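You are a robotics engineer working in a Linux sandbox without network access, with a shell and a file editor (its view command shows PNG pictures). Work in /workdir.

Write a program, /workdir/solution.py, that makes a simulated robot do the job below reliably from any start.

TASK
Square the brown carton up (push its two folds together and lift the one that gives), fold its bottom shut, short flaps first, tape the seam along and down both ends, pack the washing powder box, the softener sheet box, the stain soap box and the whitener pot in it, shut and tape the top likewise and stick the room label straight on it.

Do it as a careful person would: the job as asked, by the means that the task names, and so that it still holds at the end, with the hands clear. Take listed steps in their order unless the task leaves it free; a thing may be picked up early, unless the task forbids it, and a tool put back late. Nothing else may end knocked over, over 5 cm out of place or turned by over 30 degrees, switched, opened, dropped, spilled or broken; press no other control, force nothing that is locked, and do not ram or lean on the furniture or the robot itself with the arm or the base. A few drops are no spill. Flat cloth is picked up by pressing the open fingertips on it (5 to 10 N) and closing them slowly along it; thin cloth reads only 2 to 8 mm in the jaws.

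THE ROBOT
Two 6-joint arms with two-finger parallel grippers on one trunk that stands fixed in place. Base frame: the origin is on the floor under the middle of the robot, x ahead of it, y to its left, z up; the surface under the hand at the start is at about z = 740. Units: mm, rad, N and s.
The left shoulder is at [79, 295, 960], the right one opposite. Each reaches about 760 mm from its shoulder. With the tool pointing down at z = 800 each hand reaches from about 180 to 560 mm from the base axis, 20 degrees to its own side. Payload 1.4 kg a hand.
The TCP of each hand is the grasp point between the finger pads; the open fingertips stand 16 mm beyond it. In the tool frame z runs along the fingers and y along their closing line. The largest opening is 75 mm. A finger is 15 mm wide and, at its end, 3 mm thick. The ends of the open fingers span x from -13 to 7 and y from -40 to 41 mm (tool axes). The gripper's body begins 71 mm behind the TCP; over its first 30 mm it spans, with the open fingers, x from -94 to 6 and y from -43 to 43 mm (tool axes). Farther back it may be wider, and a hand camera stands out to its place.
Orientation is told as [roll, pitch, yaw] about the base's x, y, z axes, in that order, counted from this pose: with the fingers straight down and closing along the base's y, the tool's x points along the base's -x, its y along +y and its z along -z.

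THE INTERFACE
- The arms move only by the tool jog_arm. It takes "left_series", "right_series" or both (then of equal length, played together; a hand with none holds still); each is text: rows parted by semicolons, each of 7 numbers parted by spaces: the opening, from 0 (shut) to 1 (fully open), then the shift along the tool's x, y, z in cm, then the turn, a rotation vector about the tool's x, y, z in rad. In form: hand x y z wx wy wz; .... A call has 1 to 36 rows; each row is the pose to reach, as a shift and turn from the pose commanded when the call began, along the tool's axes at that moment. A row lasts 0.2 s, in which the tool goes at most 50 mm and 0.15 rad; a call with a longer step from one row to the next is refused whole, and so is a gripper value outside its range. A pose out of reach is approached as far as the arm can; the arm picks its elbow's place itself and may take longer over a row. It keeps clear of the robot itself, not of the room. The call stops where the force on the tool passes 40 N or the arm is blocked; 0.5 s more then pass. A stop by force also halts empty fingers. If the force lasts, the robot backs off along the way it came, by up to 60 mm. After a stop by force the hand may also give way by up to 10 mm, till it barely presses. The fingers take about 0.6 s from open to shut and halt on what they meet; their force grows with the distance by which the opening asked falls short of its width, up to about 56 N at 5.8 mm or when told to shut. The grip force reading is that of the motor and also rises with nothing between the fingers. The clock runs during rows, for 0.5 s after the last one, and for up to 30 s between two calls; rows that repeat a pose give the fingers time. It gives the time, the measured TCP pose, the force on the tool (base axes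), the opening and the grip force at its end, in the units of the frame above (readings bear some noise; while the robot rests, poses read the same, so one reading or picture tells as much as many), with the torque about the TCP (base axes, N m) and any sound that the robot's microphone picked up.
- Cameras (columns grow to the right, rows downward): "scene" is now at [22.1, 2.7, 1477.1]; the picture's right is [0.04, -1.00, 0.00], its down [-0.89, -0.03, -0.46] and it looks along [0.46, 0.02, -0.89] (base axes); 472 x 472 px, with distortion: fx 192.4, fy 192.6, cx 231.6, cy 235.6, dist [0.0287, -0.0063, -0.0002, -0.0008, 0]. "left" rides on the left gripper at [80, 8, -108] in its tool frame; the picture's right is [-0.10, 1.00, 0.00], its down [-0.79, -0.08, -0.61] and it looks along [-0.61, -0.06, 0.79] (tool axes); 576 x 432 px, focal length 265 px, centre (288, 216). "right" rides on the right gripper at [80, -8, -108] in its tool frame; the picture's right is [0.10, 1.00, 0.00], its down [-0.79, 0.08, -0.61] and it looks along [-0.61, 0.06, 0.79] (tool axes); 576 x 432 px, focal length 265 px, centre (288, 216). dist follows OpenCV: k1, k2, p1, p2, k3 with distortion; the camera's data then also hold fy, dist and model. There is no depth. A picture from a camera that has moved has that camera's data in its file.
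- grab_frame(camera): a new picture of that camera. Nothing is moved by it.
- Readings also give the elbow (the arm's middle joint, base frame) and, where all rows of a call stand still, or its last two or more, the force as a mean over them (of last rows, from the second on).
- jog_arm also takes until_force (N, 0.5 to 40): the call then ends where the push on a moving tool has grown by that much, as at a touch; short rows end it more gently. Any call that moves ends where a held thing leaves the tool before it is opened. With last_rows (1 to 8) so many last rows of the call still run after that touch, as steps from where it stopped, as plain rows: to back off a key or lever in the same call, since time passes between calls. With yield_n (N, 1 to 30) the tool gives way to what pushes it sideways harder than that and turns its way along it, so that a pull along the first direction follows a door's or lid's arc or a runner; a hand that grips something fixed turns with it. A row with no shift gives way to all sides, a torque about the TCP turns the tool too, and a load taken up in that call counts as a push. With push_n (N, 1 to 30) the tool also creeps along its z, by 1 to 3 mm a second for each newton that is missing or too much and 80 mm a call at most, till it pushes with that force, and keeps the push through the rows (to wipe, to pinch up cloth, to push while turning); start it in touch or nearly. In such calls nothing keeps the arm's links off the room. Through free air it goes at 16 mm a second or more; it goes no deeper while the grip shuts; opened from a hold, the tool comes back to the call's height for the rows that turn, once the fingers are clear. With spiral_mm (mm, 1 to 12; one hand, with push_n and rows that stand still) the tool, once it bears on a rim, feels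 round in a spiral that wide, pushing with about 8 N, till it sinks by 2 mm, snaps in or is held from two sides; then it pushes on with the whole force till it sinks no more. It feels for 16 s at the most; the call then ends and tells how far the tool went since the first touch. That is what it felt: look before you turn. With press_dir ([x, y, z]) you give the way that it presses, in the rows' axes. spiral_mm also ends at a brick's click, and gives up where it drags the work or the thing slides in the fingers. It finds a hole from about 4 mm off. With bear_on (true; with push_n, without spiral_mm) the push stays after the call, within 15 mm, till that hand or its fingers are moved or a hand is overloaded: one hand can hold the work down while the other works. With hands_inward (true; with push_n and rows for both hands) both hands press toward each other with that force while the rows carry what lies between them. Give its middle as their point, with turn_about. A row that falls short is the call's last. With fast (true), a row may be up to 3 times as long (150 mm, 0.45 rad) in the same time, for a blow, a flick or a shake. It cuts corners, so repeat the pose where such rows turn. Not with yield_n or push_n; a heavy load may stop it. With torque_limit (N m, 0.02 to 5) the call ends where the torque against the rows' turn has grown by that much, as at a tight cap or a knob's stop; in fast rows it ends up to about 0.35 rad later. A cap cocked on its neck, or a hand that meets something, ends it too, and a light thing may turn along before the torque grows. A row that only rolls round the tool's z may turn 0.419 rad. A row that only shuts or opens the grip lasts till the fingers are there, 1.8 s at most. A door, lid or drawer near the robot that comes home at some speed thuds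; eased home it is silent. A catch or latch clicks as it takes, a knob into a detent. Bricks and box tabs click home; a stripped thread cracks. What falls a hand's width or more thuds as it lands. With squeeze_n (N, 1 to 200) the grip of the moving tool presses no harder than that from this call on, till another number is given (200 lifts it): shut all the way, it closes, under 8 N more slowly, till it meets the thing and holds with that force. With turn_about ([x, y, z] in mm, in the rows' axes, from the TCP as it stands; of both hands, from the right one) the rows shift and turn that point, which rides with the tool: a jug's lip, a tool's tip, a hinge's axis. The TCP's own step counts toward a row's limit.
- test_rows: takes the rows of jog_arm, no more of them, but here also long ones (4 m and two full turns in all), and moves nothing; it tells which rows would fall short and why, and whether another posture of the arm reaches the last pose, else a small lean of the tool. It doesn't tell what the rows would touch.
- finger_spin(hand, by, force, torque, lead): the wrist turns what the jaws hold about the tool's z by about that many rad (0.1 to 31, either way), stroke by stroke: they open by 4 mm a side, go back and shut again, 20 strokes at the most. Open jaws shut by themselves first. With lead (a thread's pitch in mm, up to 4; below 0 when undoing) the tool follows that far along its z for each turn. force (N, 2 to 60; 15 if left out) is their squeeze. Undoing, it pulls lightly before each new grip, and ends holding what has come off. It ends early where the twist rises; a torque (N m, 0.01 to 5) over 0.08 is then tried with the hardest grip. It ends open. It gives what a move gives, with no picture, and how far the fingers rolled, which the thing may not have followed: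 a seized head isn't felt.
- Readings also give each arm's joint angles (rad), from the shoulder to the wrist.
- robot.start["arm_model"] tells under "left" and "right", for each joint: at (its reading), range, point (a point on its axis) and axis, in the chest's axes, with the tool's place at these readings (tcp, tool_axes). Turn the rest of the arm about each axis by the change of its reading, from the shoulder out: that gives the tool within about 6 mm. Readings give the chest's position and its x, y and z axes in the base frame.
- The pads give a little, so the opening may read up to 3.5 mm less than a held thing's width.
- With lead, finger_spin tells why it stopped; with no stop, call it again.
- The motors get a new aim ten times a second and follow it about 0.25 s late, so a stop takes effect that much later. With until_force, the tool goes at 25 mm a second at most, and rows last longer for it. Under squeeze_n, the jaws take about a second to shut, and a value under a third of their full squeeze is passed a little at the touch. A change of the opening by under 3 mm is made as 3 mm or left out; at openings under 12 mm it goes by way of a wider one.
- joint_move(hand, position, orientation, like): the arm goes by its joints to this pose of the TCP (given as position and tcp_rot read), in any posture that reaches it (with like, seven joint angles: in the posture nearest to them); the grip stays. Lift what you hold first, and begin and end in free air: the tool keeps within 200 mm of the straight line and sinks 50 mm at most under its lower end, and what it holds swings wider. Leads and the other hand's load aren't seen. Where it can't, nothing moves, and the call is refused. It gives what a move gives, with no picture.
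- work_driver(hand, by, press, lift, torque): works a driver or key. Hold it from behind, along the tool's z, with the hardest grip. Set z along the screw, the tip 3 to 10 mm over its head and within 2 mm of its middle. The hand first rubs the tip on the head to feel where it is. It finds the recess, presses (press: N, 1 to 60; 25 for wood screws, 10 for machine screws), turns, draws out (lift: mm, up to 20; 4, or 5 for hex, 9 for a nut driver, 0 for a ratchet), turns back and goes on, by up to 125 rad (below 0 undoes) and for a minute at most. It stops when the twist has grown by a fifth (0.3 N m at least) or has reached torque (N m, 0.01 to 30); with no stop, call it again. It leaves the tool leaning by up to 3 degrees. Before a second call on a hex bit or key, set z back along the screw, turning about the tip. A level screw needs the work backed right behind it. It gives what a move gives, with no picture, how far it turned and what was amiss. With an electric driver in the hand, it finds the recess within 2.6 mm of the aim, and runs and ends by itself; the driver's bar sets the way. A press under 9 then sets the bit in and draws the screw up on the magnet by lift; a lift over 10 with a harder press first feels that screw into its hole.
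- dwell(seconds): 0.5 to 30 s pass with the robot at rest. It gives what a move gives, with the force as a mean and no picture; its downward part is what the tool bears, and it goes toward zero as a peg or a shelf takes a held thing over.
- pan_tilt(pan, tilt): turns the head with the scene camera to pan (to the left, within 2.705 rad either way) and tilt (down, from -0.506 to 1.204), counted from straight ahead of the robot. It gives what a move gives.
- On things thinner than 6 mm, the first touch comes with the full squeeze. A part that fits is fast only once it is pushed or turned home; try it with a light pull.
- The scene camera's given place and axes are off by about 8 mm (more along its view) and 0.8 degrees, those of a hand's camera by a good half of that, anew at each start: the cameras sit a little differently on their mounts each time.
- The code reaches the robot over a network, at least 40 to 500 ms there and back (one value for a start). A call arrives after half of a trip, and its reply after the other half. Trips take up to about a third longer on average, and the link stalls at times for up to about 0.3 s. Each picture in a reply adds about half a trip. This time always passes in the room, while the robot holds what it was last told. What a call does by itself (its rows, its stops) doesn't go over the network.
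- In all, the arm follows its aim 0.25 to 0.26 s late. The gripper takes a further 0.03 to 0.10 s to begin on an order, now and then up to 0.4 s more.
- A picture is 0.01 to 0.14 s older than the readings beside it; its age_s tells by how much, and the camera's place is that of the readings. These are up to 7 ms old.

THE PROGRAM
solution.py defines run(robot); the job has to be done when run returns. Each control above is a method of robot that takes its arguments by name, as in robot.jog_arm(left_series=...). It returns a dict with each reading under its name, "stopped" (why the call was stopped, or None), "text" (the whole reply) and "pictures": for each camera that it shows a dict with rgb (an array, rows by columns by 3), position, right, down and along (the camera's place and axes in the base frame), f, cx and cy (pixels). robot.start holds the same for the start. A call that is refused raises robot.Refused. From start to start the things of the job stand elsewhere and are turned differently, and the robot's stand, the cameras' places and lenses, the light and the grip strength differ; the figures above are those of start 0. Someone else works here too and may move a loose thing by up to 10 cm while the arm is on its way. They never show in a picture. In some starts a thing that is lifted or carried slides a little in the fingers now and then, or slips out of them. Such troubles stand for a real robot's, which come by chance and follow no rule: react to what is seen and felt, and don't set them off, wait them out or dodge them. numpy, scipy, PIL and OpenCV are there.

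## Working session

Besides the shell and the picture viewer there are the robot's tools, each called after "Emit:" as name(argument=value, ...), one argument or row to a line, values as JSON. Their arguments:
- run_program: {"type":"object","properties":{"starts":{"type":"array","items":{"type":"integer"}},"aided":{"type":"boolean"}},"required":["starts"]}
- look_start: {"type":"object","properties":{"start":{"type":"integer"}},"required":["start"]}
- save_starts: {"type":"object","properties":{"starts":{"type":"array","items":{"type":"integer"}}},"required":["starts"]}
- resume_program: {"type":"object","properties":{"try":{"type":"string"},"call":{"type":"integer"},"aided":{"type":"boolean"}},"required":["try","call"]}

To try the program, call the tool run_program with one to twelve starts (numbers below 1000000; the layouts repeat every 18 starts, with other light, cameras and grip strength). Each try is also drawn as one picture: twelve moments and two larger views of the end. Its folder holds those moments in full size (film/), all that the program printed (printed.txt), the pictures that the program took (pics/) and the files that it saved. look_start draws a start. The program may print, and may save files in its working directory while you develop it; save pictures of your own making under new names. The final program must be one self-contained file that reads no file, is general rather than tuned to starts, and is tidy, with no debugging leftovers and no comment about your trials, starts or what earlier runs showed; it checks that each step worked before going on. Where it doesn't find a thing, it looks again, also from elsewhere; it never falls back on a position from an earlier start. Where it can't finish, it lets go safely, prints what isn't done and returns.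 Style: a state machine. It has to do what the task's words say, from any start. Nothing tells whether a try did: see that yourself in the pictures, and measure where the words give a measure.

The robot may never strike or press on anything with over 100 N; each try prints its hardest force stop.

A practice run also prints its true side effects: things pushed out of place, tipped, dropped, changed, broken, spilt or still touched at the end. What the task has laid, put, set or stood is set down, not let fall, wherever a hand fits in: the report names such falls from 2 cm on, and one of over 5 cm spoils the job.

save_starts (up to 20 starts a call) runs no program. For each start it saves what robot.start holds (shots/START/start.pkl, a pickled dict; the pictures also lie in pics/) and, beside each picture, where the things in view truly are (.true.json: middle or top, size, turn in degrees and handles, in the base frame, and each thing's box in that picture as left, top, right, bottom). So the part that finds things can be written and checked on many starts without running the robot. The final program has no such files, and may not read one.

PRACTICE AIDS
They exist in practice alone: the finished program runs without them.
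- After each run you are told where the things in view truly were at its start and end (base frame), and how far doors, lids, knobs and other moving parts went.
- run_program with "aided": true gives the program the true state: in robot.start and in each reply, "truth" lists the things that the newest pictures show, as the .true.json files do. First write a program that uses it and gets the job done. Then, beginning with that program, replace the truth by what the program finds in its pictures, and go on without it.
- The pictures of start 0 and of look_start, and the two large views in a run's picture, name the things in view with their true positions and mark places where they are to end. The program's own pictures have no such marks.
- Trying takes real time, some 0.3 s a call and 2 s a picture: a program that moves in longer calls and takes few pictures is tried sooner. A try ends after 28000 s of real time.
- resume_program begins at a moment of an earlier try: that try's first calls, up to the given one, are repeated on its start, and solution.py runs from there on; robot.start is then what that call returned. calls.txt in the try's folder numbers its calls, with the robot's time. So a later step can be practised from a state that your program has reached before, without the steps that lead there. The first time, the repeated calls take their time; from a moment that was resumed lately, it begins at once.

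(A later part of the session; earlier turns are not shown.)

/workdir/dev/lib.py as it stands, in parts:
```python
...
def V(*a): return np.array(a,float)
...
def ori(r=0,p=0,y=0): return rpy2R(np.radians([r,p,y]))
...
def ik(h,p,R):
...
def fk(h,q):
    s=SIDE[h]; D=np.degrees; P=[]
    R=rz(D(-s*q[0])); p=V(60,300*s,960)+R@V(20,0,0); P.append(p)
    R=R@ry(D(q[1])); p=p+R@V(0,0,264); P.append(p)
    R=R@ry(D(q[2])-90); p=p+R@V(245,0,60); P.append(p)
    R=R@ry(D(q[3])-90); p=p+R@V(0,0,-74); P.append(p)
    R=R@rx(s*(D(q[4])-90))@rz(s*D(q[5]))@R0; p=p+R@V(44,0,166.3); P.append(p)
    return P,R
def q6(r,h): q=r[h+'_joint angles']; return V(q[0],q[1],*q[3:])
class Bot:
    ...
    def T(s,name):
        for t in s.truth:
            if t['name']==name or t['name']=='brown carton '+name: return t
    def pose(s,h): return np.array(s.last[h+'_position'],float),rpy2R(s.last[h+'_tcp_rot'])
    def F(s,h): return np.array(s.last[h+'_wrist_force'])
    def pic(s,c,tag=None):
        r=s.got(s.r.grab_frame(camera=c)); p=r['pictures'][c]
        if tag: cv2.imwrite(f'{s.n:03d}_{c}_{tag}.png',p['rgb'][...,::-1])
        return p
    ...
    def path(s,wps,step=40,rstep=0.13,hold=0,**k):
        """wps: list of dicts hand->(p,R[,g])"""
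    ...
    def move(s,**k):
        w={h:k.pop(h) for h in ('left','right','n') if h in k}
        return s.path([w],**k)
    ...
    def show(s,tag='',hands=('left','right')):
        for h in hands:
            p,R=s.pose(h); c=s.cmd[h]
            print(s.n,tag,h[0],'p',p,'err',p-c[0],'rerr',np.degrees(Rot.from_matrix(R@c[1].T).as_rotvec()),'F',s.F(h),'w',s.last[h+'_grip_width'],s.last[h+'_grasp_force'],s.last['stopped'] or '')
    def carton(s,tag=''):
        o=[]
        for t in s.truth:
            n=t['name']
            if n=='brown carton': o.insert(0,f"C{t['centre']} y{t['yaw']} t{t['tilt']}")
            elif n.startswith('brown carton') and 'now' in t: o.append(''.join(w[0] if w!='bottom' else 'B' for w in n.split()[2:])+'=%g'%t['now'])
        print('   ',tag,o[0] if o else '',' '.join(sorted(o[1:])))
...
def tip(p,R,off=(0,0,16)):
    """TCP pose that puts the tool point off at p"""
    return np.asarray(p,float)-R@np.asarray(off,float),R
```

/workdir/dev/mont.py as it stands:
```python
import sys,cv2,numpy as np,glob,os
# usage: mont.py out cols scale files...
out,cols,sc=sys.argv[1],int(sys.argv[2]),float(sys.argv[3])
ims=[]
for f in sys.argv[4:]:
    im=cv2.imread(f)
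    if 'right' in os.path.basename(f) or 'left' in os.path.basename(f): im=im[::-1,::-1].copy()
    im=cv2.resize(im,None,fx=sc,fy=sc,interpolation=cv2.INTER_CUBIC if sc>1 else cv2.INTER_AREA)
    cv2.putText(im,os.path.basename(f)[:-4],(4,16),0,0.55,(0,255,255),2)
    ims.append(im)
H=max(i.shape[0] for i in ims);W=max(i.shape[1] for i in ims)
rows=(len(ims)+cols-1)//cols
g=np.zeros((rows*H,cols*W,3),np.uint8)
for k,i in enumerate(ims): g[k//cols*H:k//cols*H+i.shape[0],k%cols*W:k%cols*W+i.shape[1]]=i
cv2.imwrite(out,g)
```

View /workdir/tmp/a.png

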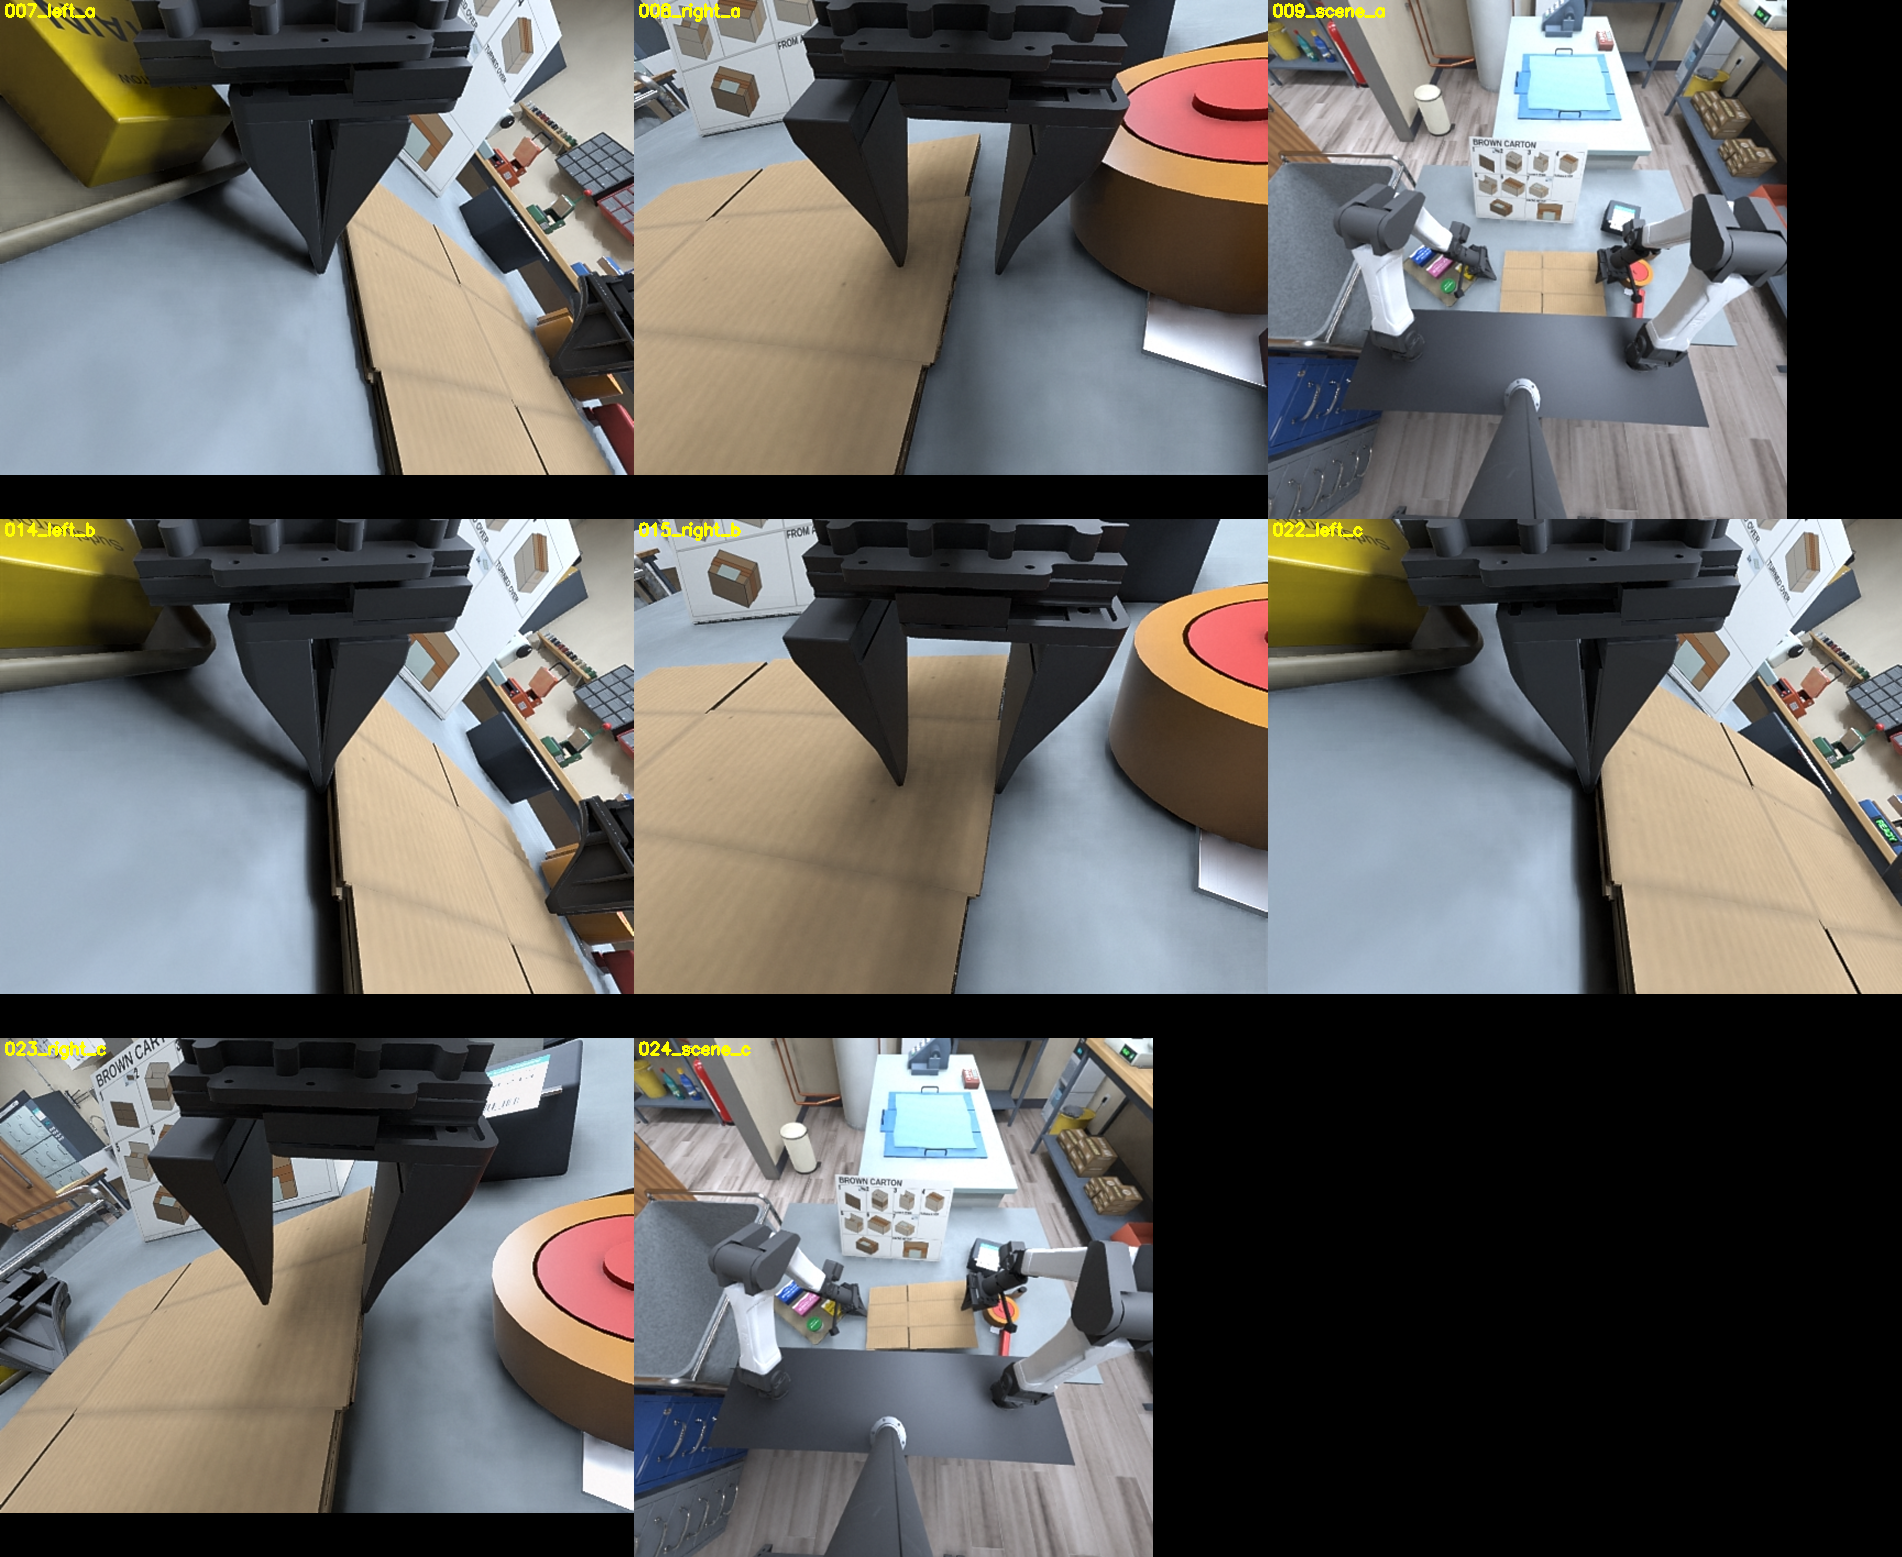

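```bash
cd /workdir; cat >> dev/lib.py <<'EOF'
def jac(h,q,off=(0,0,0)):
    P,R=fk(h,q); p=P[-1]+R@np.asarray(off,float); J=np.zeros((6,6))
    for i in range(6):
        d=np.zeros(6); d[i]=1e-5; P2,R2=fk(h,q+d)
        J[:3,i]=(P2[-1]+R2@np.asarray(off,float)-p)/1e-5/1000; J[3:,i]=Rot.from_matrix(R2@R.T).as_rotvec()/1e-5
    return J
def jshow(b,h):
    q=q6(b.last,h); qc=ik(h,*b.cmd[h])[0]; tau=jac(h,q).T@np.r_[b.F(h),b.last[h+'_torque']]
    print('      J',h[0],'dq',np.round(q-qc,3).tolist(),'tau',np.round(tau,2).tolist())
EOF
cat > solution.py <<'EOF'
import sys; sys.path.insert(0,'/workdir/dev')
from lib import *
def run(robot):
    t0=time.time()
    b=Bot(robot)
    x=308
    RL=ori(-45,0,0); RR=ori(0,0,0)
    offR=(0,-37,16); gR=1
    b.move(left=(*tip([x,120,850],RL),0),right=(*tip([x,-295,850],RR,offR),gR),hold=2)
    offR=(0,-10,16); gR=0.27; RR=ori(12,0,0)
    b.path([dict(left=tip([x,105,765],RL),right=(*tip([x,-288,765],RR,offR),gR)),dict(left=tip([x,105,734],RL),right=tip([x,-288,734],RR,offR),n=3)],hold=2); b.show()
    for d in (10,20,30,40,50,60):
        b.move(left=tip([x,105-min(d,25),734],RL),right=tip([x,-288+d,735],ori(12+d*.1,0,0),offR),hold=2); b.show(str(d)); b.carton(); jshow(b,'left'); jshow(b,'right')
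    b.pic('right','b')
    for a in (5,10,15,20,30):
        A=np.radians(a)
        b.move(left=tip([x,80,734],RL),right=tip([x,-129-150*np.cos(A)+55,735+150*np.sin(A)],ori(18,0,0),offR),hold=2); b.show(str(a)); b.carton(); jshow(b,'right')
    b.pic('right','c')
    print(time.time()-t0)
EOF
```

```text
(no output)
```

Emit:
run_program(
  starts=[0],
  aided=true,
)

```text
start 0: the program ran to its end; ended at 19 s after 15 calls; force stops 1, the hardest at 40 N; side effects: kit carton is still touched; picture: runs/006_start0/film.png
truly, at the start (base frame, mm): brown carton middle [308.0, -19.0, 742.0], turned -90.0 degrees; washing powder box middle [401.0, 391.0, 760.0], turned 145.0 degrees; brown carton inside top [266.0, -19.0, 818.0], turned -90.0 degrees; softener sheet box middle [352.0, 321.0, 757.0], turned 145.0 degrees; stain soap box middle [335.0, 222.0, 757.0], turned 145.0 degrees; whitener pot middle [264.0, 271.0, 764.0], turned 145.0 degrees; room label middle [550.0, -365.0, 815.0], turned -108.0 degrees; brown carton left bottom flap middle [226.0, 17.0, 748.0], turned to 0.0 degrees (shut 90.0, open 0.0); brown carton left wall middle [308.0, 16.0, 748.0], turned to 2.0 degrees (shut 90.0, open 0.0); brown carton front bottom flap middle [222.0, -18.0, 742.0], turned to 0.0 degrees (shut 90.0, open 0.0); brown carton left top flap middle [391.0, 16.0, 748.0], turned to 0.0 degrees (shut 90.0, open 0.0); brown carton front top flap middle [395.0, -19.0, 742.0], turned to 0.0 degrees (shut 90.0, open 0.0); brown carton back bottom flap middle [221.0, -168.0, 751.0], turned to 0.0 degrees (shut 90.0, open 0.0); brown carton back wall middle [307.0, -169.0, 751.0], turned to 178.0 degrees (shut 90.0, open 0.0); goods tray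 middle [350.0, 319.0, 746.0], turned 145.0 degrees; brown carton back top flap middle [394.0, -169.0, 751.0], turned to 0.0 degrees (shut 90.0, open 0.0)
truly, at the end (base frame, mm): brown carton middle [308.0, -21.0, 746.0], turned -89.0 degrees; washing powder box middle [401.0, 391.0, 760.0], turned 145.0 degrees; brown carton inside top [266.0, -24.0, 822.0], turned -89.0 degrees; softener sheet box middle [352.0, 321.0, 757.0], turned 145.0 degrees; stain soap box middle [335.0, 222.0, 757.0], turned 145.0 degrees; whitener pot middle [264.0, 271.0, 764.0], turned 145.0 degrees; room label middle [550.0, -365.0, 815.0], turned -108.0 degrees; brown carton back wall middle [312.0, -171.0, 750.0], turned to 178.0 degrees (shut 90.0, open 0.0); brown carton left wall middle [308.0, 14.0, 753.0], turned to 2.0 degrees (shut 90.0, open 0.0); brown carton back bottom flap middle [225.0, -173.0, 750.0], turned to 0.0 degrees (shut 90.0, open 0.0); brown carton left top flap middle [390.0, 16.0, 753.0], turned to 0.0 degrees (shut 90.0, open 0.0); brown carton left bottom flap middle [225.0, 12.0, 753.0], turned to 0.0 degrees (shut 90.0, open 0.0); brown carton back top flap middle [398.0, -169.0, 750.0], turned to -0.0 degrees (shut 90.0, open 0.0); brown carton front top flap middle [395.0, -19.0, 746.0], turned to -0.0 degrees (shut 90.0, open 0.0); brown carton front bottom flap middle [222.0, -22.0, 746.0], turned to -0.0 degrees (shut 90.0, open 0.0); red tape gun middle [302.0, -385.0, 769.0], turned -17.0 degrees
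truly, parts that move: brown carton left bottom flap turns from 90 (shut) to 0 (open) degrees: 0 at the start, 0 to 0 on the way, 0 at the end; brown carton left wall turns from 90 (shut) to 0 (open) degrees: 2 at the start, 2 to 2 on the way, 2 at the end; brown carton front bottom flap turns from 90 (shut) to 0 (open) degrees: 0 at the start, 0 to 0 on the way, -0 at the end; brown carton left top flap turns from 90 (shut) to 0 (open) degrees: 0 at the start, 0 to 0 on the way, 0 at the end; brown carton front top flap turns from 90 (shut) to 0 (open) degrees: 0 at the start, 0 to 0 on the way, -0 at the end; brown carton back bottom flap turns from 90 (shut) to 0 (open) degrees: 0 at the start, 0 to 0 on the way, 0 at the end; brown carton back wall turns from 90 (shut) to 0 (open) degrees: 178 at the start, 178 to 178 on the way, 178 at the end; brown carton back top flap turns from 90 (shut) to 0 (open) degrees: 0 at the start, 0 to 0 on the way, -0 at the end
   J l dq [-0.035, -0.031, 0.004, 0.041, -0.015, -0.029] tau [-2.35, -2.37, -0.25, 0.28, -0.33, -0.1]
      J r dq [-0.056, -0.042, -0.022, 0.087, 0.173, -0.071] tau [-4.45, -4.33, -2.19, 0.63, 2.3, -0.88]
  # 10 ['stops so far: 1, the hardest at 40 N']
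10 5 l p [311.1 100.2 753.9] err [3.1 8.9 8.6] rerr [-0.5 -0.1  0.6] F [ 0.9 10.8 10.5] w 0.0 0.1 
10 5 r p [ 310.7 -266.8  762.3] err [  2.7 -47.9  -4.1] rerr [-11.6  -0.2   0.2] F [  3.3 -15.7   3.7] w 21.1 4.4 
     C[307.0, -19.0, 746.0] y-90.0 t2 bBf=0 btf=-0 bw=178 ftf=-0 lBf=0 ltf=0 lw=2 rBf=0 rw=2
      J r dq [-0.051, -0.004, -0.015, 0.043, 0.201, -0.06] tau [-3.96, -1.27, -1.44, -0.36, 2.49, -0.74]
  # 11 ['stops so far: 1, the hardest at 40 N']
11 10 l p [311.1  99.7 754.3] err [3.1 8.4 9. ] rerr [-0.6  0.1  0.8] F [0.3 8.8 9.5] w 0.0 0.1 
11 10 r p [ 307.5 -220.   772.7] err [-0.5 -2.8 -6.7] rerr [-1.2  0.4  0.6] F [ 3.1  0.8 -4.5] w 20.5 0.0 
     C[308.0, -20.0, 746.0] y-89.0 t2 bBf=0 btf=-0 bw=178 fBf=-0 ftf=-0 lBf=0 ltf=0 lw=2 rBf=0 rw=2
      J r dq [0.003, 0.024, -0.005, -0.007, 0.019, -0.01] tau [0.07, 0.39, -0.87, -0.98, 0.27, -0.16]
  # 12 ['stops so far: 1, the hardest at 40 N']
12 15 l p [311.1  99.5 754.2] err [3.1 8.2 8.9] rerr [-0.6  0.1  0.7] F [-0.8  8.8  8.3] w 0.0 0.0 
12 15 r p [ 304.  -216.8  784.8] err [-4.  -2.5 -7.3] rerr [-0.4  0.9  0.2] F [-1.1 -1.2 -3.6] w 20.5 0.2 
     C[308.0, -20.0, 746.0] y-89.0 t2 bBf=0 btf=-0 bw=178 fBf=-0 ftf=-0 lBf=0 ltf=0 lw=2 rBf=0 rw=2
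      J r dq [-0.004, 0.023, 0.008, -0.013, 0.005, -0.008] tau [-0.11, 0.96, 0.89, 0.05, 0.46, -0.21]
  # 13 ['stops so far: 1, the hardest at 40 N']
13 20 l p [311.1  99.5 754.2] err [3.1 8.2 8.9] rerr [-0.6  0.1  0.7] F [0.1 8.6 8.6] w 0.0 0.1 
13 20 r p [ 303.1 -213.1  795.4] err [-4.9 -2.7 -9.2] rerr [-0.4  1.   0.3] F [-0.6 -0.1 -3.8] w 20.5 0.0 
     C[308.0, -20.0, 746.0] y-89.0 t2 bBf=0 btf=-0 bw=178 fBf=-0 ftf=-0 lBf=0 ltf=0 lw=2 rBf=0 rw=2
      J r dq [-0.004, 0.028, 0.012, -0.019, 0.005, -0.01] tau [0.15, 0.85, 0.64, -0.14, 0.33, -0.21]
  # 14 ['stops so far: 1, the hardest at 40 N']
14 30 l p [311.1  99.4 754.2] err [3.1 8.1 8.9] rerr [-0.7 -0.   0.7] F [0.5 8.1 9.7] w 0.0 0.1 
14 30 r p [ 303.2 -201.1  820.2] err [-4.8 -1.8 -8.1] rerr [-0.2  0.6  0.4] F [-1.2 -0.3 -2.9] w 20.5 0.0 
     C[308.0, -21.0, 746.0] y-89.0 t2 bBf=0 btf=-0 bw=178 fBf=-0 ftf=-0 lBf=0 ltf=0 lw=2 rBf=0 rw=2
      J r dq [-0.001, 0.017, 0.021, -0.023, 0.001, -0.01] tau [0.12, 0.73, 0.82, 0.06, 0.25, -0.16]
33.63893127441406
```

```bash
cd /workdir/runs/006*; cat printed.txt; python3 /workdir/dev/mont.py /workdir/tmp/a.png 2 1.5 0*_b.png 0*_c.png
```

```text
2  l p [309.7 118.  754.1] err [1.7 1.7 8.8] rerr [ 0.  -0.1  0. ] F [-1.8  4.   7. ] w 0.0 41.1 
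2  r p [ 308.2 -281.5  760.8] err [0.2 0.  9.1] rerr [-0.6  0.4 -0.6] F [0.2 1.4 5.3] w 20.5 0.1 
3 10 l p [311.9 111.1 753.9] err [3.9 4.8 8.6] rerr [-0.4 -0.   0.7] F [0.3 4.4 4.6] w 0.0 40.6 
3 10 r p [ 308.  -279.8  760.6] err [ 0.  -7.9  7.8] rerr [-1.5  0.3 -0.3] F [ 2.7 -4.6  9.2] w 20.1 0.0 
     C[308.0, -19.0, 746.0] y-90.0 t2 bBf=0 btf=0 bw=178 fBf=0 ftf=0 lBf=0 ltf=0 lw=2
      J l dq [-0.023, -0.028, -0.001, 0.034, -0.009, -0.011] tau [-1.17, -1.07, -0.19, 0.14, -0.11, 0.03]
      J r dq [-0.012, -0.024, -0.012, 0.042, 0.026, -0.007] tau [-1.17, -2.62, -2.21, -0.2, 0.45, -0.14]
  # 4 ['stops so far: 1, the hardest at 40 N', 'stopped in row 3 (left hand): the force on the tool passed its limit at 40 N (the readings are from after the stop); the commanded pose is now the measured one']
4 20 l p [313.4 102.  757. ] err [0. 0. 0.] rerr [0. 0. 0.] F [-2.  -1.5  0.3] w 0.0 0.0 stopped in row 3 (left hand): the force on the tool passed its limit at 40 N (the readings are from after the stop); the commanded pose is now the measured one
4 20 r p [ 309.1 -279.9  761.9] err [0. 0. 0.] rerr [0. 0. 0.] F [0.2 0.7 0.8] w 20.5 0.1 stopped in row 3 (left hand): the force on the tool passed its limit at 40 N (the readings are from after the stop); the commanded pose is now the measured one
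     C[308.0, -24.0, 745.0] y-90.0 t2 bBf=0 btf=-0 bw=178 fBf=-0 ftf=-0 lBf=0 ltf=0 lw=2
      J l dq [0.0, 0.0, -0.0, 0.002, -0.0, -0.002] tau [0.78, 0.16, 0.54, 0.22, -0.4, 0.03]
      J r dq [0.0, 0.002, -0.001, 0.001, 0.001, 0.001] tau [0.16, -0.27, -0.22, -0.06, -0.04, 0.04]
  # 5 ['stops so far: 1, the hardest at 40 N']
5 30 l p [311.2  99.9 754.1] err [3.2 8.6 8.8] rerr [-0.7 -0.2  0.5] F [ 0.   9.9 10.4] w 0.0 0.1 
5 30 r p [ 310.9 -271.2  761.1] err [  2.9 -18.7   8.1] rerr [-3.8 -0.3  0.6] F [-0.9 -7.5 11.4] w 20.5 0.1 
     C[307.0, -20.0, 746.0] y-90.0 t2 bBf=0 btf=-0 bw=178 fBf=-0 ftf=-0 lBf=0 ltf=0 lw=2
      J l dq [-0.033, -0.031, 0.004, 0.041, -0.017, -0.03] tau [-2.31, -2.4, -0.19, 0.3, -0.38, -0.15]
      J r dq [-0.024, -0.029, -0.018, 0.05, 0.066, -0.037] tau [-1.71, -2.44, -0.9, 0.72, 0.78, -0.36]
  # 6 ['stops so far: 1, the hardest at 40 N']
6 40 l p [311.2  99.9 754.1] err [3.2 8.6 8.8] rerr [-0.6 -0.1  0.6] F [ 0.7  9.3 10. ] w 0.0 0.1 
6 40 r p [ 310.6 -270.5  760.9] err [  2.6 -27.7   7.8] rerr [-5.3 -0.3  0.6] F [ -1.  -12.9  16.4] w 20.1 0.1 
     C[307.0, -20.0, 746.0] y-90.0 t2 bBf=0 btf=-0 bw=178 fBf=-0 ftf=-0 lBf=0 ltf=0 lw=2
      J l dq [-0.033, -0.031, 0.004, 0.041, -0.017, -0.029] tau [-2.33, -2.38, -0.41, 0.23, -0.35, -0.06]
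      J r dq [-0.042, -0.031, -0.019, 0.061, 0.092, -0.054] tau [-3.0, -3.76, -1.6, 0.78, 1.35, -0.65]
  # 7 ['stops so far: 1, the hardest at 40 N']
7 50 l p [311.2 100.  754. ] err [3.2 8.7 8.7] rerr [-0.6 -0.1  0.6] F [ 0.1 10.4 10. ] w 0.0 0.1 
7 50 r p [ 310.7 -269.6  761.2] err [  2.7 -36.5   8. ] rerr [-7.4 -0.2  0.7] F [ -1.2 -16.   17.5] w 20.1 0.0 
     C[307.0, -19.0, 746.0] y-90.0 t2 bBf=0 btf=-0 bw=178 fBf=-0 ftf=-0 lBf=0 ltf=0 lw=2
      J l dq [-0.033, -0.031, 0.004, 0.041, -0.017, -0.029] tau [-2.51, -2.25, -0.1, 0.34, -0.24, -0.12]
      J r dq [-0.052, -0.037, -0.021, 0.075, 0.128, -0.065] tau [-3.83, -3.94, -1.57, 0.91, 1.87, -0.73]
  # 8 ['stops so far: 1, the hardest at 40 N']
8 60 l p [311.2 100.  754. ] err [3.2 8.7 8.7] rerr [-0.6 -0.1  0.6] F [ 0.2  9.7 10.2] w 0.0 0.0 
8 60 r p [ 310.7 -268.5  761.7] err [  2.7 -45.1   8.4] rerr [-10.   -0.3   0.7] F [  0.4 -18.4  18.1] w 20.1 0.1 
     C[307.0, -19.0, 746.0] y-90.0 t2 bBf=0 btf=-0 bw=178 fBf=-0 ftf=-0 lBf=0 ltf=0 lw=2
      J l dq [-0.035, -0.031, 0.004, 0.041, -0.015, -0.029] tau [-2.35, -2.37, -0.25, 0.28, -0.33, -0.1]
      J r dq [-0.056, -0.042, -0.022, 0.087, 0.173, -0.071] tau [-4.45, -4.33, -2.19, 0.63, 2.3, -0.88]
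  # 10 ['stops so far: 1, the hardest at 40 N']
10 5 l p [311.1 100.2 753.9] err [3.1 8.9 8.6] rerr [-0.5 -0.1  0.6] F [ 0.9 10.8 10.5] w 0.0 0.1 
10 5 r p [ 310.7 -266.8  762.3] err [  2.7 -47.9  -4.1] rerr [-11.6  -0.2   0.2] F [  3.3 -15.7   3.7] w 21.1 4.4 
     C[307.0, -19.0, 746.0] y-90.0 t2 bBf=0 btf=-0 bw=178 ftf=-0 lBf=0 ltf=0 lw=2 rBf=0 rw=2
      J r dq [-0.051, -0.004, -0.015, 0.043, 0.201, -0.06] tau [-3.96, -1.27, -1.44, -0.36, 2.49, -0.74]
  # 11 ['stops so far: 1, the hardest at 40 N']
11 10 l p [311.1  99.7 754.3] err [3.1 8.4 9. ] rerr [-0.6  0.1  0.8] F [0.3 8.8 9.5] w 0.0 0.1 
11 10 r p [ 307.5 -220.   772.7] err [-0.5 -2.8 -6.7] rerr [-1.2  0.4  0.6] F [ 3.1  0.8 -4.5] w 20.5 0.0 
     C[308.0, -20.0, 746.0] y-89.0 t2 bBf=0 btf=-0 bw=178 fBf=-0 ftf=-0 lBf=0 ltf=0 lw=2 rBf=0 rw=2
      J r dq [0.003, 0.024, -0.005, -0.007, 0.019, -0.01] tau [0.07, 0.39, -0.87, -0.98, 0.27, -0.16]
  # 12 ['stops so far: 1, the hardest at 40 N']
12 15 l p [311.1  99.5 754.2] err [3.1 8.2 8.9] rerr [-0.6  0.1  0.7] F [-0.8  8.8  8.3] w 0.0 0.0 
12 15 r p [ 304.  -216.8  784.8] err [-4.  -2.5 -7.3] rerr [-0.4  0.9  0.2] F [-1.1 -1.2 -3.6] w 20.5 0.2 
     C[308.0, -20.0, 746.0] y-89.0 t2 bBf=0 btf=-0 bw=178 fBf=-0 ftf=-0 lBf=0 ltf=0 lw=2 rBf=0 rw=2
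      J r dq [-0.004, 0.023, 0.008, -0.013, 0.005, -0.008] tau [-0.11, 0.96, 0.89, 0.05, 0.46, -0.21]
  # 13 ['stops so far: 1, the hardest at 40 N']
13 20 l p [311.1  99.5 754.2] err [3.1 8.2 8.9] rerr [-0.6  0.1  0.7] F [0.1 8.6 8.6] w 0.0 0.1 
13 20 r p [ 303.1 -213.1  795.4] err [-4.9 -2.7 -9.2] rerr [-0.4  1.   0.3] F [-0.6 -0.1 -3.8] w 20.5 0.0 
     C[308.0, -20.0, 746.0] y-89.0 t2 bBf=0 btf=-0 bw=178 fBf=-0 ftf=-0 lBf=0 ltf=0 lw=2 rBf=0 rw=2
      J r dq [-0.004, 0.028, 0.012, -0.019, 0.005, -0.01] tau [0.15, 0.85, 0.64, -0.14, 0.33, -0.21]
  # 14 ['stops so far: 1, the hardest at 40 N']
14 30 l p [311.1  99.4 754.2] err [3.1 8.1 8.9] rerr [-0.7 -0.   0.7] F [0.5 8.1 9.7] w 0.0 0.1 
14 30 r p [ 303.2 -201.1  820.2] err [-4.8 -1.8 -8.1] rerr [-0.2  0.6  0.4] F [-1.2 -0.3 -2.9] w 20.5 0.0 
     C[308.0, -21.0, 746.0] y-89.0 t2 bBf=0 btf=-0 bw=178 fBf=-0 ftf=-0 lBf=0 ltf=0 lw=2 rBf=0 rw=2
      J r dq [-0.001, 0.017, 0.021, -0.023, 0.001, -0.01] tau [0.12, 0.73, 0.82, 0.06, 0.25, -0.16]
33.63893127441406
```

```bash
cd /workdir; sed -i "s/extra=\[l for l in s.last\['text'\].split('\\\\n') if not l.startswith((/extra=[l for l in s.last['text'].split('\\\\n') if not l.startswith(('stops so far',/" dev/lib.py; cat >> dev/lib.py <<'EOF'
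KJ=V(80,80,80,11,11,11)
def load(h,pose,f,off=(0,0,16),m=(0,0,0)):
    """command that holds the hand at pose while its tip pushes with force f"""
    q=ik(h,*pose[:2])[0]; dq=jac(h,q,off).T@np.r_[f,m]/KJ
    P,R=fk(h,q+dq); return (P[-1],R,*pose[2:])
EOF
cat > solution.py <<'EOF'
import sys; sys.path.insert(0,'/workdir/dev')
from lib import *
def run(robot):
    t0=time.time()
    b=Bot(robot)
    x=308
    RL=ori(-25,0,0); RR=ori(10,0,0)
    offL=(0,20,16); gL=0.53
    b.move(left=(*tip([x,120,850],RL,offL),gL),right=(*tip([x,-295,850],RR),0.02),hold=2)
    b.path([dict(left=tip([x,105,765],RL,offL),right=tip([x,-292,765],RR)),dict(left=tip([x,105,736],RL,offL),right=tip([x,-292,734],RR),n=3)],hold=2); b.show()
    b.move(right=load('right',tip([x,-284,737],RR),[0,2,-2]),n=3,hold=1); b.show(); b.carton()
    for f in (3,8,14):
        b.move(left=load('left',tip([x,88,739],RL,offL),[0,-f,-1],offL),right=load('right',tip([x,-284,740],RR),[0,f,-5]),n=2,hold=1); b.show(str(f)); b.carton()
    b.pic('left','b');b.pic('right','b')
    for f,z in ((14,10),(14,20),(18,30),(22,40),(22,60)):
        b.move(left=load('left',tip([x,88-z*z/440,739+z],RL,offL),[0,-f,f*z/370+1],offL),right=load('right',tip([x,-284,740],RR),[0,f,-5]),n=2,hold=1); b.show(str(f)); b.carton()
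    b.pic('left','c');b.pic('right','c')
    print(time.time()-t0)
EOF
```

```text
(no output)
```

Emit:
run_program(
  starts=[0],
  aided=true,
)

```text
start 0: the program ran to its end; ended at 17 s after 15 calls; force stops 0; side effects: kit carton is still touched; kit carton left is still touched; kit carton back is still touched; picture: runs/007_start0/film.png
truly, at the start (base frame, mm): brown carton middle [308.0, -19.0, 742.0], turned -90.0 degrees; washing powder box middle [401.0, 391.0, 760.0], turned 145.0 degrees; brown carton inside top [266.0, -19.0, 818.0], turned -90.0 degrees; softener sheet box middle [352.0, 321.0, 757.0], turned 145.0 degrees; stain soap box middle [335.0, 222.0, 757.0], turned 145.0 degrees; whitener pot middle [264.0, 271.0, 764.0], turned 145.0 degrees; room label middle [550.0, -365.0, 815.0], turned -108.0 degrees; brown carton left bottom flap middle [226.0, 17.0, 748.0], turned to 0.0 degrees (shut 90.0, open 0.0); brown carton left wall middle [308.0, 16.0, 748.0], turned to 2.0 degrees (shut 90.0, open 0.0); brown carton front bottom flap middle [222.0, -18.0, 742.0], turned to 0.0 degrees (shut 90.0, open 0.0); brown carton left top flap middle [391.0, 16.0, 748.0], turned to 0.0 degrees (shut 90.0, open 0.0); brown carton front top flap middle [395.0, -19.0, 742.0], turned to 0.0 degrees (shut 90.0, open 0.0); brown carton back bottom flap middle [221.0, -168.0, 751.0], turned to 0.0 degrees (shut 90.0, open 0.0); brown carton back wall middle [307.0, -169.0, 751.0], turned to 178.0 degrees (shut 90.0, open 0.0); goods tray middle [350.0, 319.0, 746.0], turned 145.0 degrees; brown carton back top flap middle [394.0, -169.0, 751.0], turned to 0.0 degrees (shut 90.0, open 0.0)
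truly, at the end (base frame, mm): brown carton middle [310.0, -34.0, 772.0], turned -90.0 degrees; washing powder box middle [401.0, 391.0, 760.0], turned 145.0 degrees; brown carton inside top [267.0, -55.0, 846.0], turned -90.0 degrees; softener sheet box middle [352.0, 321.0, 757.0], turned 145.0 degrees; stain soap box middle [335.0, 222.0, 757.0], turned 145.0 degrees; whitener pot middle [264.0, 271.0, 764.0], turned 145.0 degrees; room label middle [550.0, -365.0, 815.0], turned -108.0 degrees; brown carton left wall middle [310.0, -4.0, 809.0], turned to 17.6 degrees (shut 90.0, open 0.0); brown carton right wall middle [308.0, -215.0, 744.0], turned to 17.6 degrees (shut 90.0, open 0.0); red tape gun middle [302.0, -385.0, 769.0], turned -17.0 degrees; brown carton left top flap middle [392.0, -4.0, 809.0], turned to 0.0 degrees (shut 90.0, open 0.0); brown carton left bottom flap middle [227.0, -3.0, 809.0], turned to -0.0 degrees (shut 90.0, open 0.0); brown carton back wall middle [309.0, -185.0, 780.0], turned to 162.4 degrees (shut 90.0, open 0.0); brown carton right bottom flap middle [226.0, -214.0, 744.0], turned to -0.0 degrees (shut 90.0, open 0.0); brown carton front top flap middle [396.0, -34.0, 772.0], turned to 0.0 degrees (shut 90.0, open 0.0); brown carton front bottom flap middle [223.0, -33.0, 772.0], turned to 0.0 degrees (shut 90.0, open 0.0)
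truly, parts that move: brown carton left bottom flap turns from 90 (shut) to 0 (open) degrees: 0 at the start, 0 to 0 on the way, -0 at the end; brown carton left wall turns from 90 (shut) to 0 (open) degrees: 2 at the start, 2 to 17.6 on the way, 17.6 at the end; brown carton front bottom flap turns from 90 (shut) to 0 (open) degrees: 0 at the start, 0 to 0 on the way, 0 at the end; brown carton left top flap turns from 90 (shut) to 0 (open) degrees: 0 at the start, 0 to 0 on the way, 0 at the end; brown carton front top flap turns from 90 (shut) to 0 (open) degrees: 0 at the start, 0 to 0 on the way, 0 at the end; brown carton back bottom flap turns from 90 (shut) to 0 (open) degrees: 0 at the start, 0 to 0 on the way, 0 at the end; brown carton back wall turns from 90 (shut) to 0 (open) degrees: 178 at the start, 162.4 to 178 on the way, 162.4 at the end; brown carton back top flap turns from 90 (shut) to 0 (open) degrees: 0 at the start, 0 to 0 on the way, 0 at the end
8 fBf=0 ftf=0 lBf=0 ltf=0 lw=2
4 3 l p [305.7  74.9 765.9] err [-5.6  9.1 -0.3] rerr [1.5 0.1 0.1] F [-4.8  3.3  2. ] w 39.9 0.6 
4 3 r p [ 309.6 -296.6  756.4] err [  3.7 -18.4   4.4] rerr [-3.7 -0.3  0.5] F [ 2.9 -7.3  4.9] w 2.6 1.7 
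     C[308.0, -23.0, 742.0] y-90.0 t0 bBf=0 btf=0 bw=178 fBf=0 ftf=0 lBf=0 ltf=0 lw=2
5 8 l p [309.6  65.5 770.4] err [-7.7 19.9 -7.5] rerr [4.6 0.8 0.6] F [-5.6  6.9  2.6] w 40.3 1.7 
5 8 r p [ 309.3 -296.1  756.3] err [  5.6 -35.8   0.9] rerr [-8.4 -0.8  0.8] F [  3.7 -11.4   6.6] w 2.3 0.1 
     C[309.0, -32.0, 743.0] y-90.0 t1 bBf=0 btf=0 bw=178 fBf=0 ftf=0 lBf=0 ltf=0 lw=2
6 14 l p [309.8  64.1 771.4] err [-12.8  41.7 -22.6] rerr [10.2  2.3  2.1] F [-4.2 10.4  1.6] w 40.6 2.8 
6 14 r p [ 309.1 -294.8  756.5] err [  8.5 -55.4  -4.7] rerr [-13.6  -1.6   1.3] F [ -1.8 -14.4   7.8] w 2.0 0.1 
     C[309.0, -32.0, 743.0] y-90.0 t1 bBf=0 btf=0 bw=178 fBf=0 ftf=0 lBf=0 ltf=0 lw=2
9 14 l p [308.   64.5 772.2] err [-15.4  45.2 -37.5] rerr [11.6  2.9  2.3] F [-3.2  9.4 -3.6] w 40.6 4.2 
9 14 r p [ 309.9 -293.6  756.6] err [  9.3 -54.2  -4.6] rerr [-13.5  -1.7   0.9] F [ -1.7 -13.4   6.7] w 2.0 0.0 
     C[308.0, -31.0, 743.0] y-90.0 t1 bw=178 fBf=0 ftf=0 lBf=0 ltf=0 lw=2 rBf=-0 rw=2
10 14 l p [308.   64.6 779.2] err [-15.   46.2 -41.5] rerr [12.   3.5  2.3] F [-1.2  8.9 -5.8] w 40.6 3.7 
10 14 r p [ 309.9 -293.6  756.6] err [  9.3 -54.2  -4.6] rerr [-13.5  -1.7   0.9] F [ -1.3 -14.6   7.3] w 2.0 0.1 
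     C[307.0, -30.0, 748.0] y-90.0 t2 bw=178 fBf=0 ftf=0 lBf=0 ltf=0 lw=2 rBf=-0 rw=2
11 18 l p [308.1  63.2 790.3] err [-16.1  60.8 -54.2] rerr [15.9  4.2  3.8] F [-1.3 13.7 -5.2] w 40.9 5.7 
11 18 r p [ 309.7 -292.9  756.6] err [ 11.5 -67.   -9.3] rerr [-17.1  -2.4   1.1] F [ -0.9 -17.2   7.3] w 1.7 0.1 
     C[308.0, -31.0, 755.0] y-90.0 t3 bw=178 fBf=0 ftf=0 lBf=0 ltf=0 lw=2 rBf=-0 rw=2
12 22 l p [309.4  60.  805.5] err [-14.6  73.2 -64.2] rerr [20.   5.   5.4] F [-0.9 16.9 -3.2] w 41.2 7.2 
12 22 r p [ 309.5 -292.3  756.7] err [ 13.8 -79.5 -14.7] rerr [-20.6  -3.2   1.4] F [  1.9 -21.3   5.2] w 1.3 0.1 
     C[309.0, -31.0, 759.0] y-90.0 t9 bw=169.7 fBf=0 ftf=0 lBf=-0 ltf=0 lw=10.3 rBf=-0 rw=10.3
13 22 l p [310.6  55.1 832. ] err [-11.8  73.7 -61.7] rerr [20.   4.6  5.4] F [-3.7 18.9 -0.5] w 41.2 6.9 
13 22 r p [ 309.6 -292.3  756.6] err [ 13.9 -79.5 -14.8] rerr [-20.6  -3.2   1.4] F [  3.3 -21.4   5.9] w 1.0 0.0 
     C[310.0, -34.0, 772.0] y-90.0 t16 bw=162.4 fBf=0 ftf=0 lBf=-0 ltf=0 lw=17.6 rBf=-0 rw=17.6
30.228449821472168
```

```bash
cd /workdir/runs/007*; head -12 printed.txt; python3 /workdir/dev/mont.py /workdir/tmp/a.png 2 1.3 0*_b.png 0*_c.png
```

```text
2  l p [313.2  94.  765.4] err [5.2 0.4 6.4] rerr [ 0.  -1.2  0. ] F [-0.6  1.2  2.1] w 39.9 0.1 
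2  r p [ 309.6 -298.1  756.3] err [ 1.6 -3.3  6.5] rerr [-0.9  0.  -0.3] F [ 0.1 -0.6  3.9] w 2.3 0.0 
3  l p [312.9  94.1 765. ] err [4.9 0.5 6. ] rerr [ 0.  -1.1  0. ] F [-0.3  0.3  3. ] w 39.9 0.1 
3  r p [ 309.7 -297.   756.4] err [  2.8 -16.6   4.8] rerr [-2.9 -0.2  0.3] F [ 1.4 -5.8  5.6] w 2.6 1.2 
     C[308.0, -19.0, 742.0] y-90.0 t0 bBf=0 btf=0 bw=178 fBf=0 ftf=0 lBf=0 ltf=0 lw=2
4 3 l p [305.7  74.9 765.9] err [-5.6  9.1 -0.3] rerr [1.5 0.1 0.1] F [-4.8  3.3  2. ] w 39.9 0.6 
4 3 r p [ 309.6 -296.6  756.4] err [  3.7 -18.4   4.4] rerr [-3.7 -0.3  0.5] F [ 2.9 -7.3  4.9] w 2.6 1.7 
     C[308.0, -23.0, 742.0] y-90.0 t0 bBf=0 btf=0 bw=178 fBf=0 ftf=0 lBf=0 ltf=0 lw=2
5 8 l p [309.6  65.5 770.4] err [-7.7 19.9 -7.5] rerr [4.6 0.8 0.6] F [-5.6  6.9  2.6] w 40.3 1.7 
5 8 r p [ 309.3 -296.1  756.3] err [  5.6 -35.8   0.9] rerr [-8.4 -0.8  0.8] F [  3.7 -11.4   6.6] w 2.3 0.1 
     C[309.0, -32.0, 743.0] y-90.0 t1 bBf=0 btf=0 bw=178 fBf=0 ftf=0 lBf=0 ltf=0 lw=2
6 14 l p [309.8  64.1 771.4] err [-12.8  41.7 -22.6] rerr [10.2  2.3  2.1] F [-4.2 10.4  1.6] w 40.6 2.8 
```

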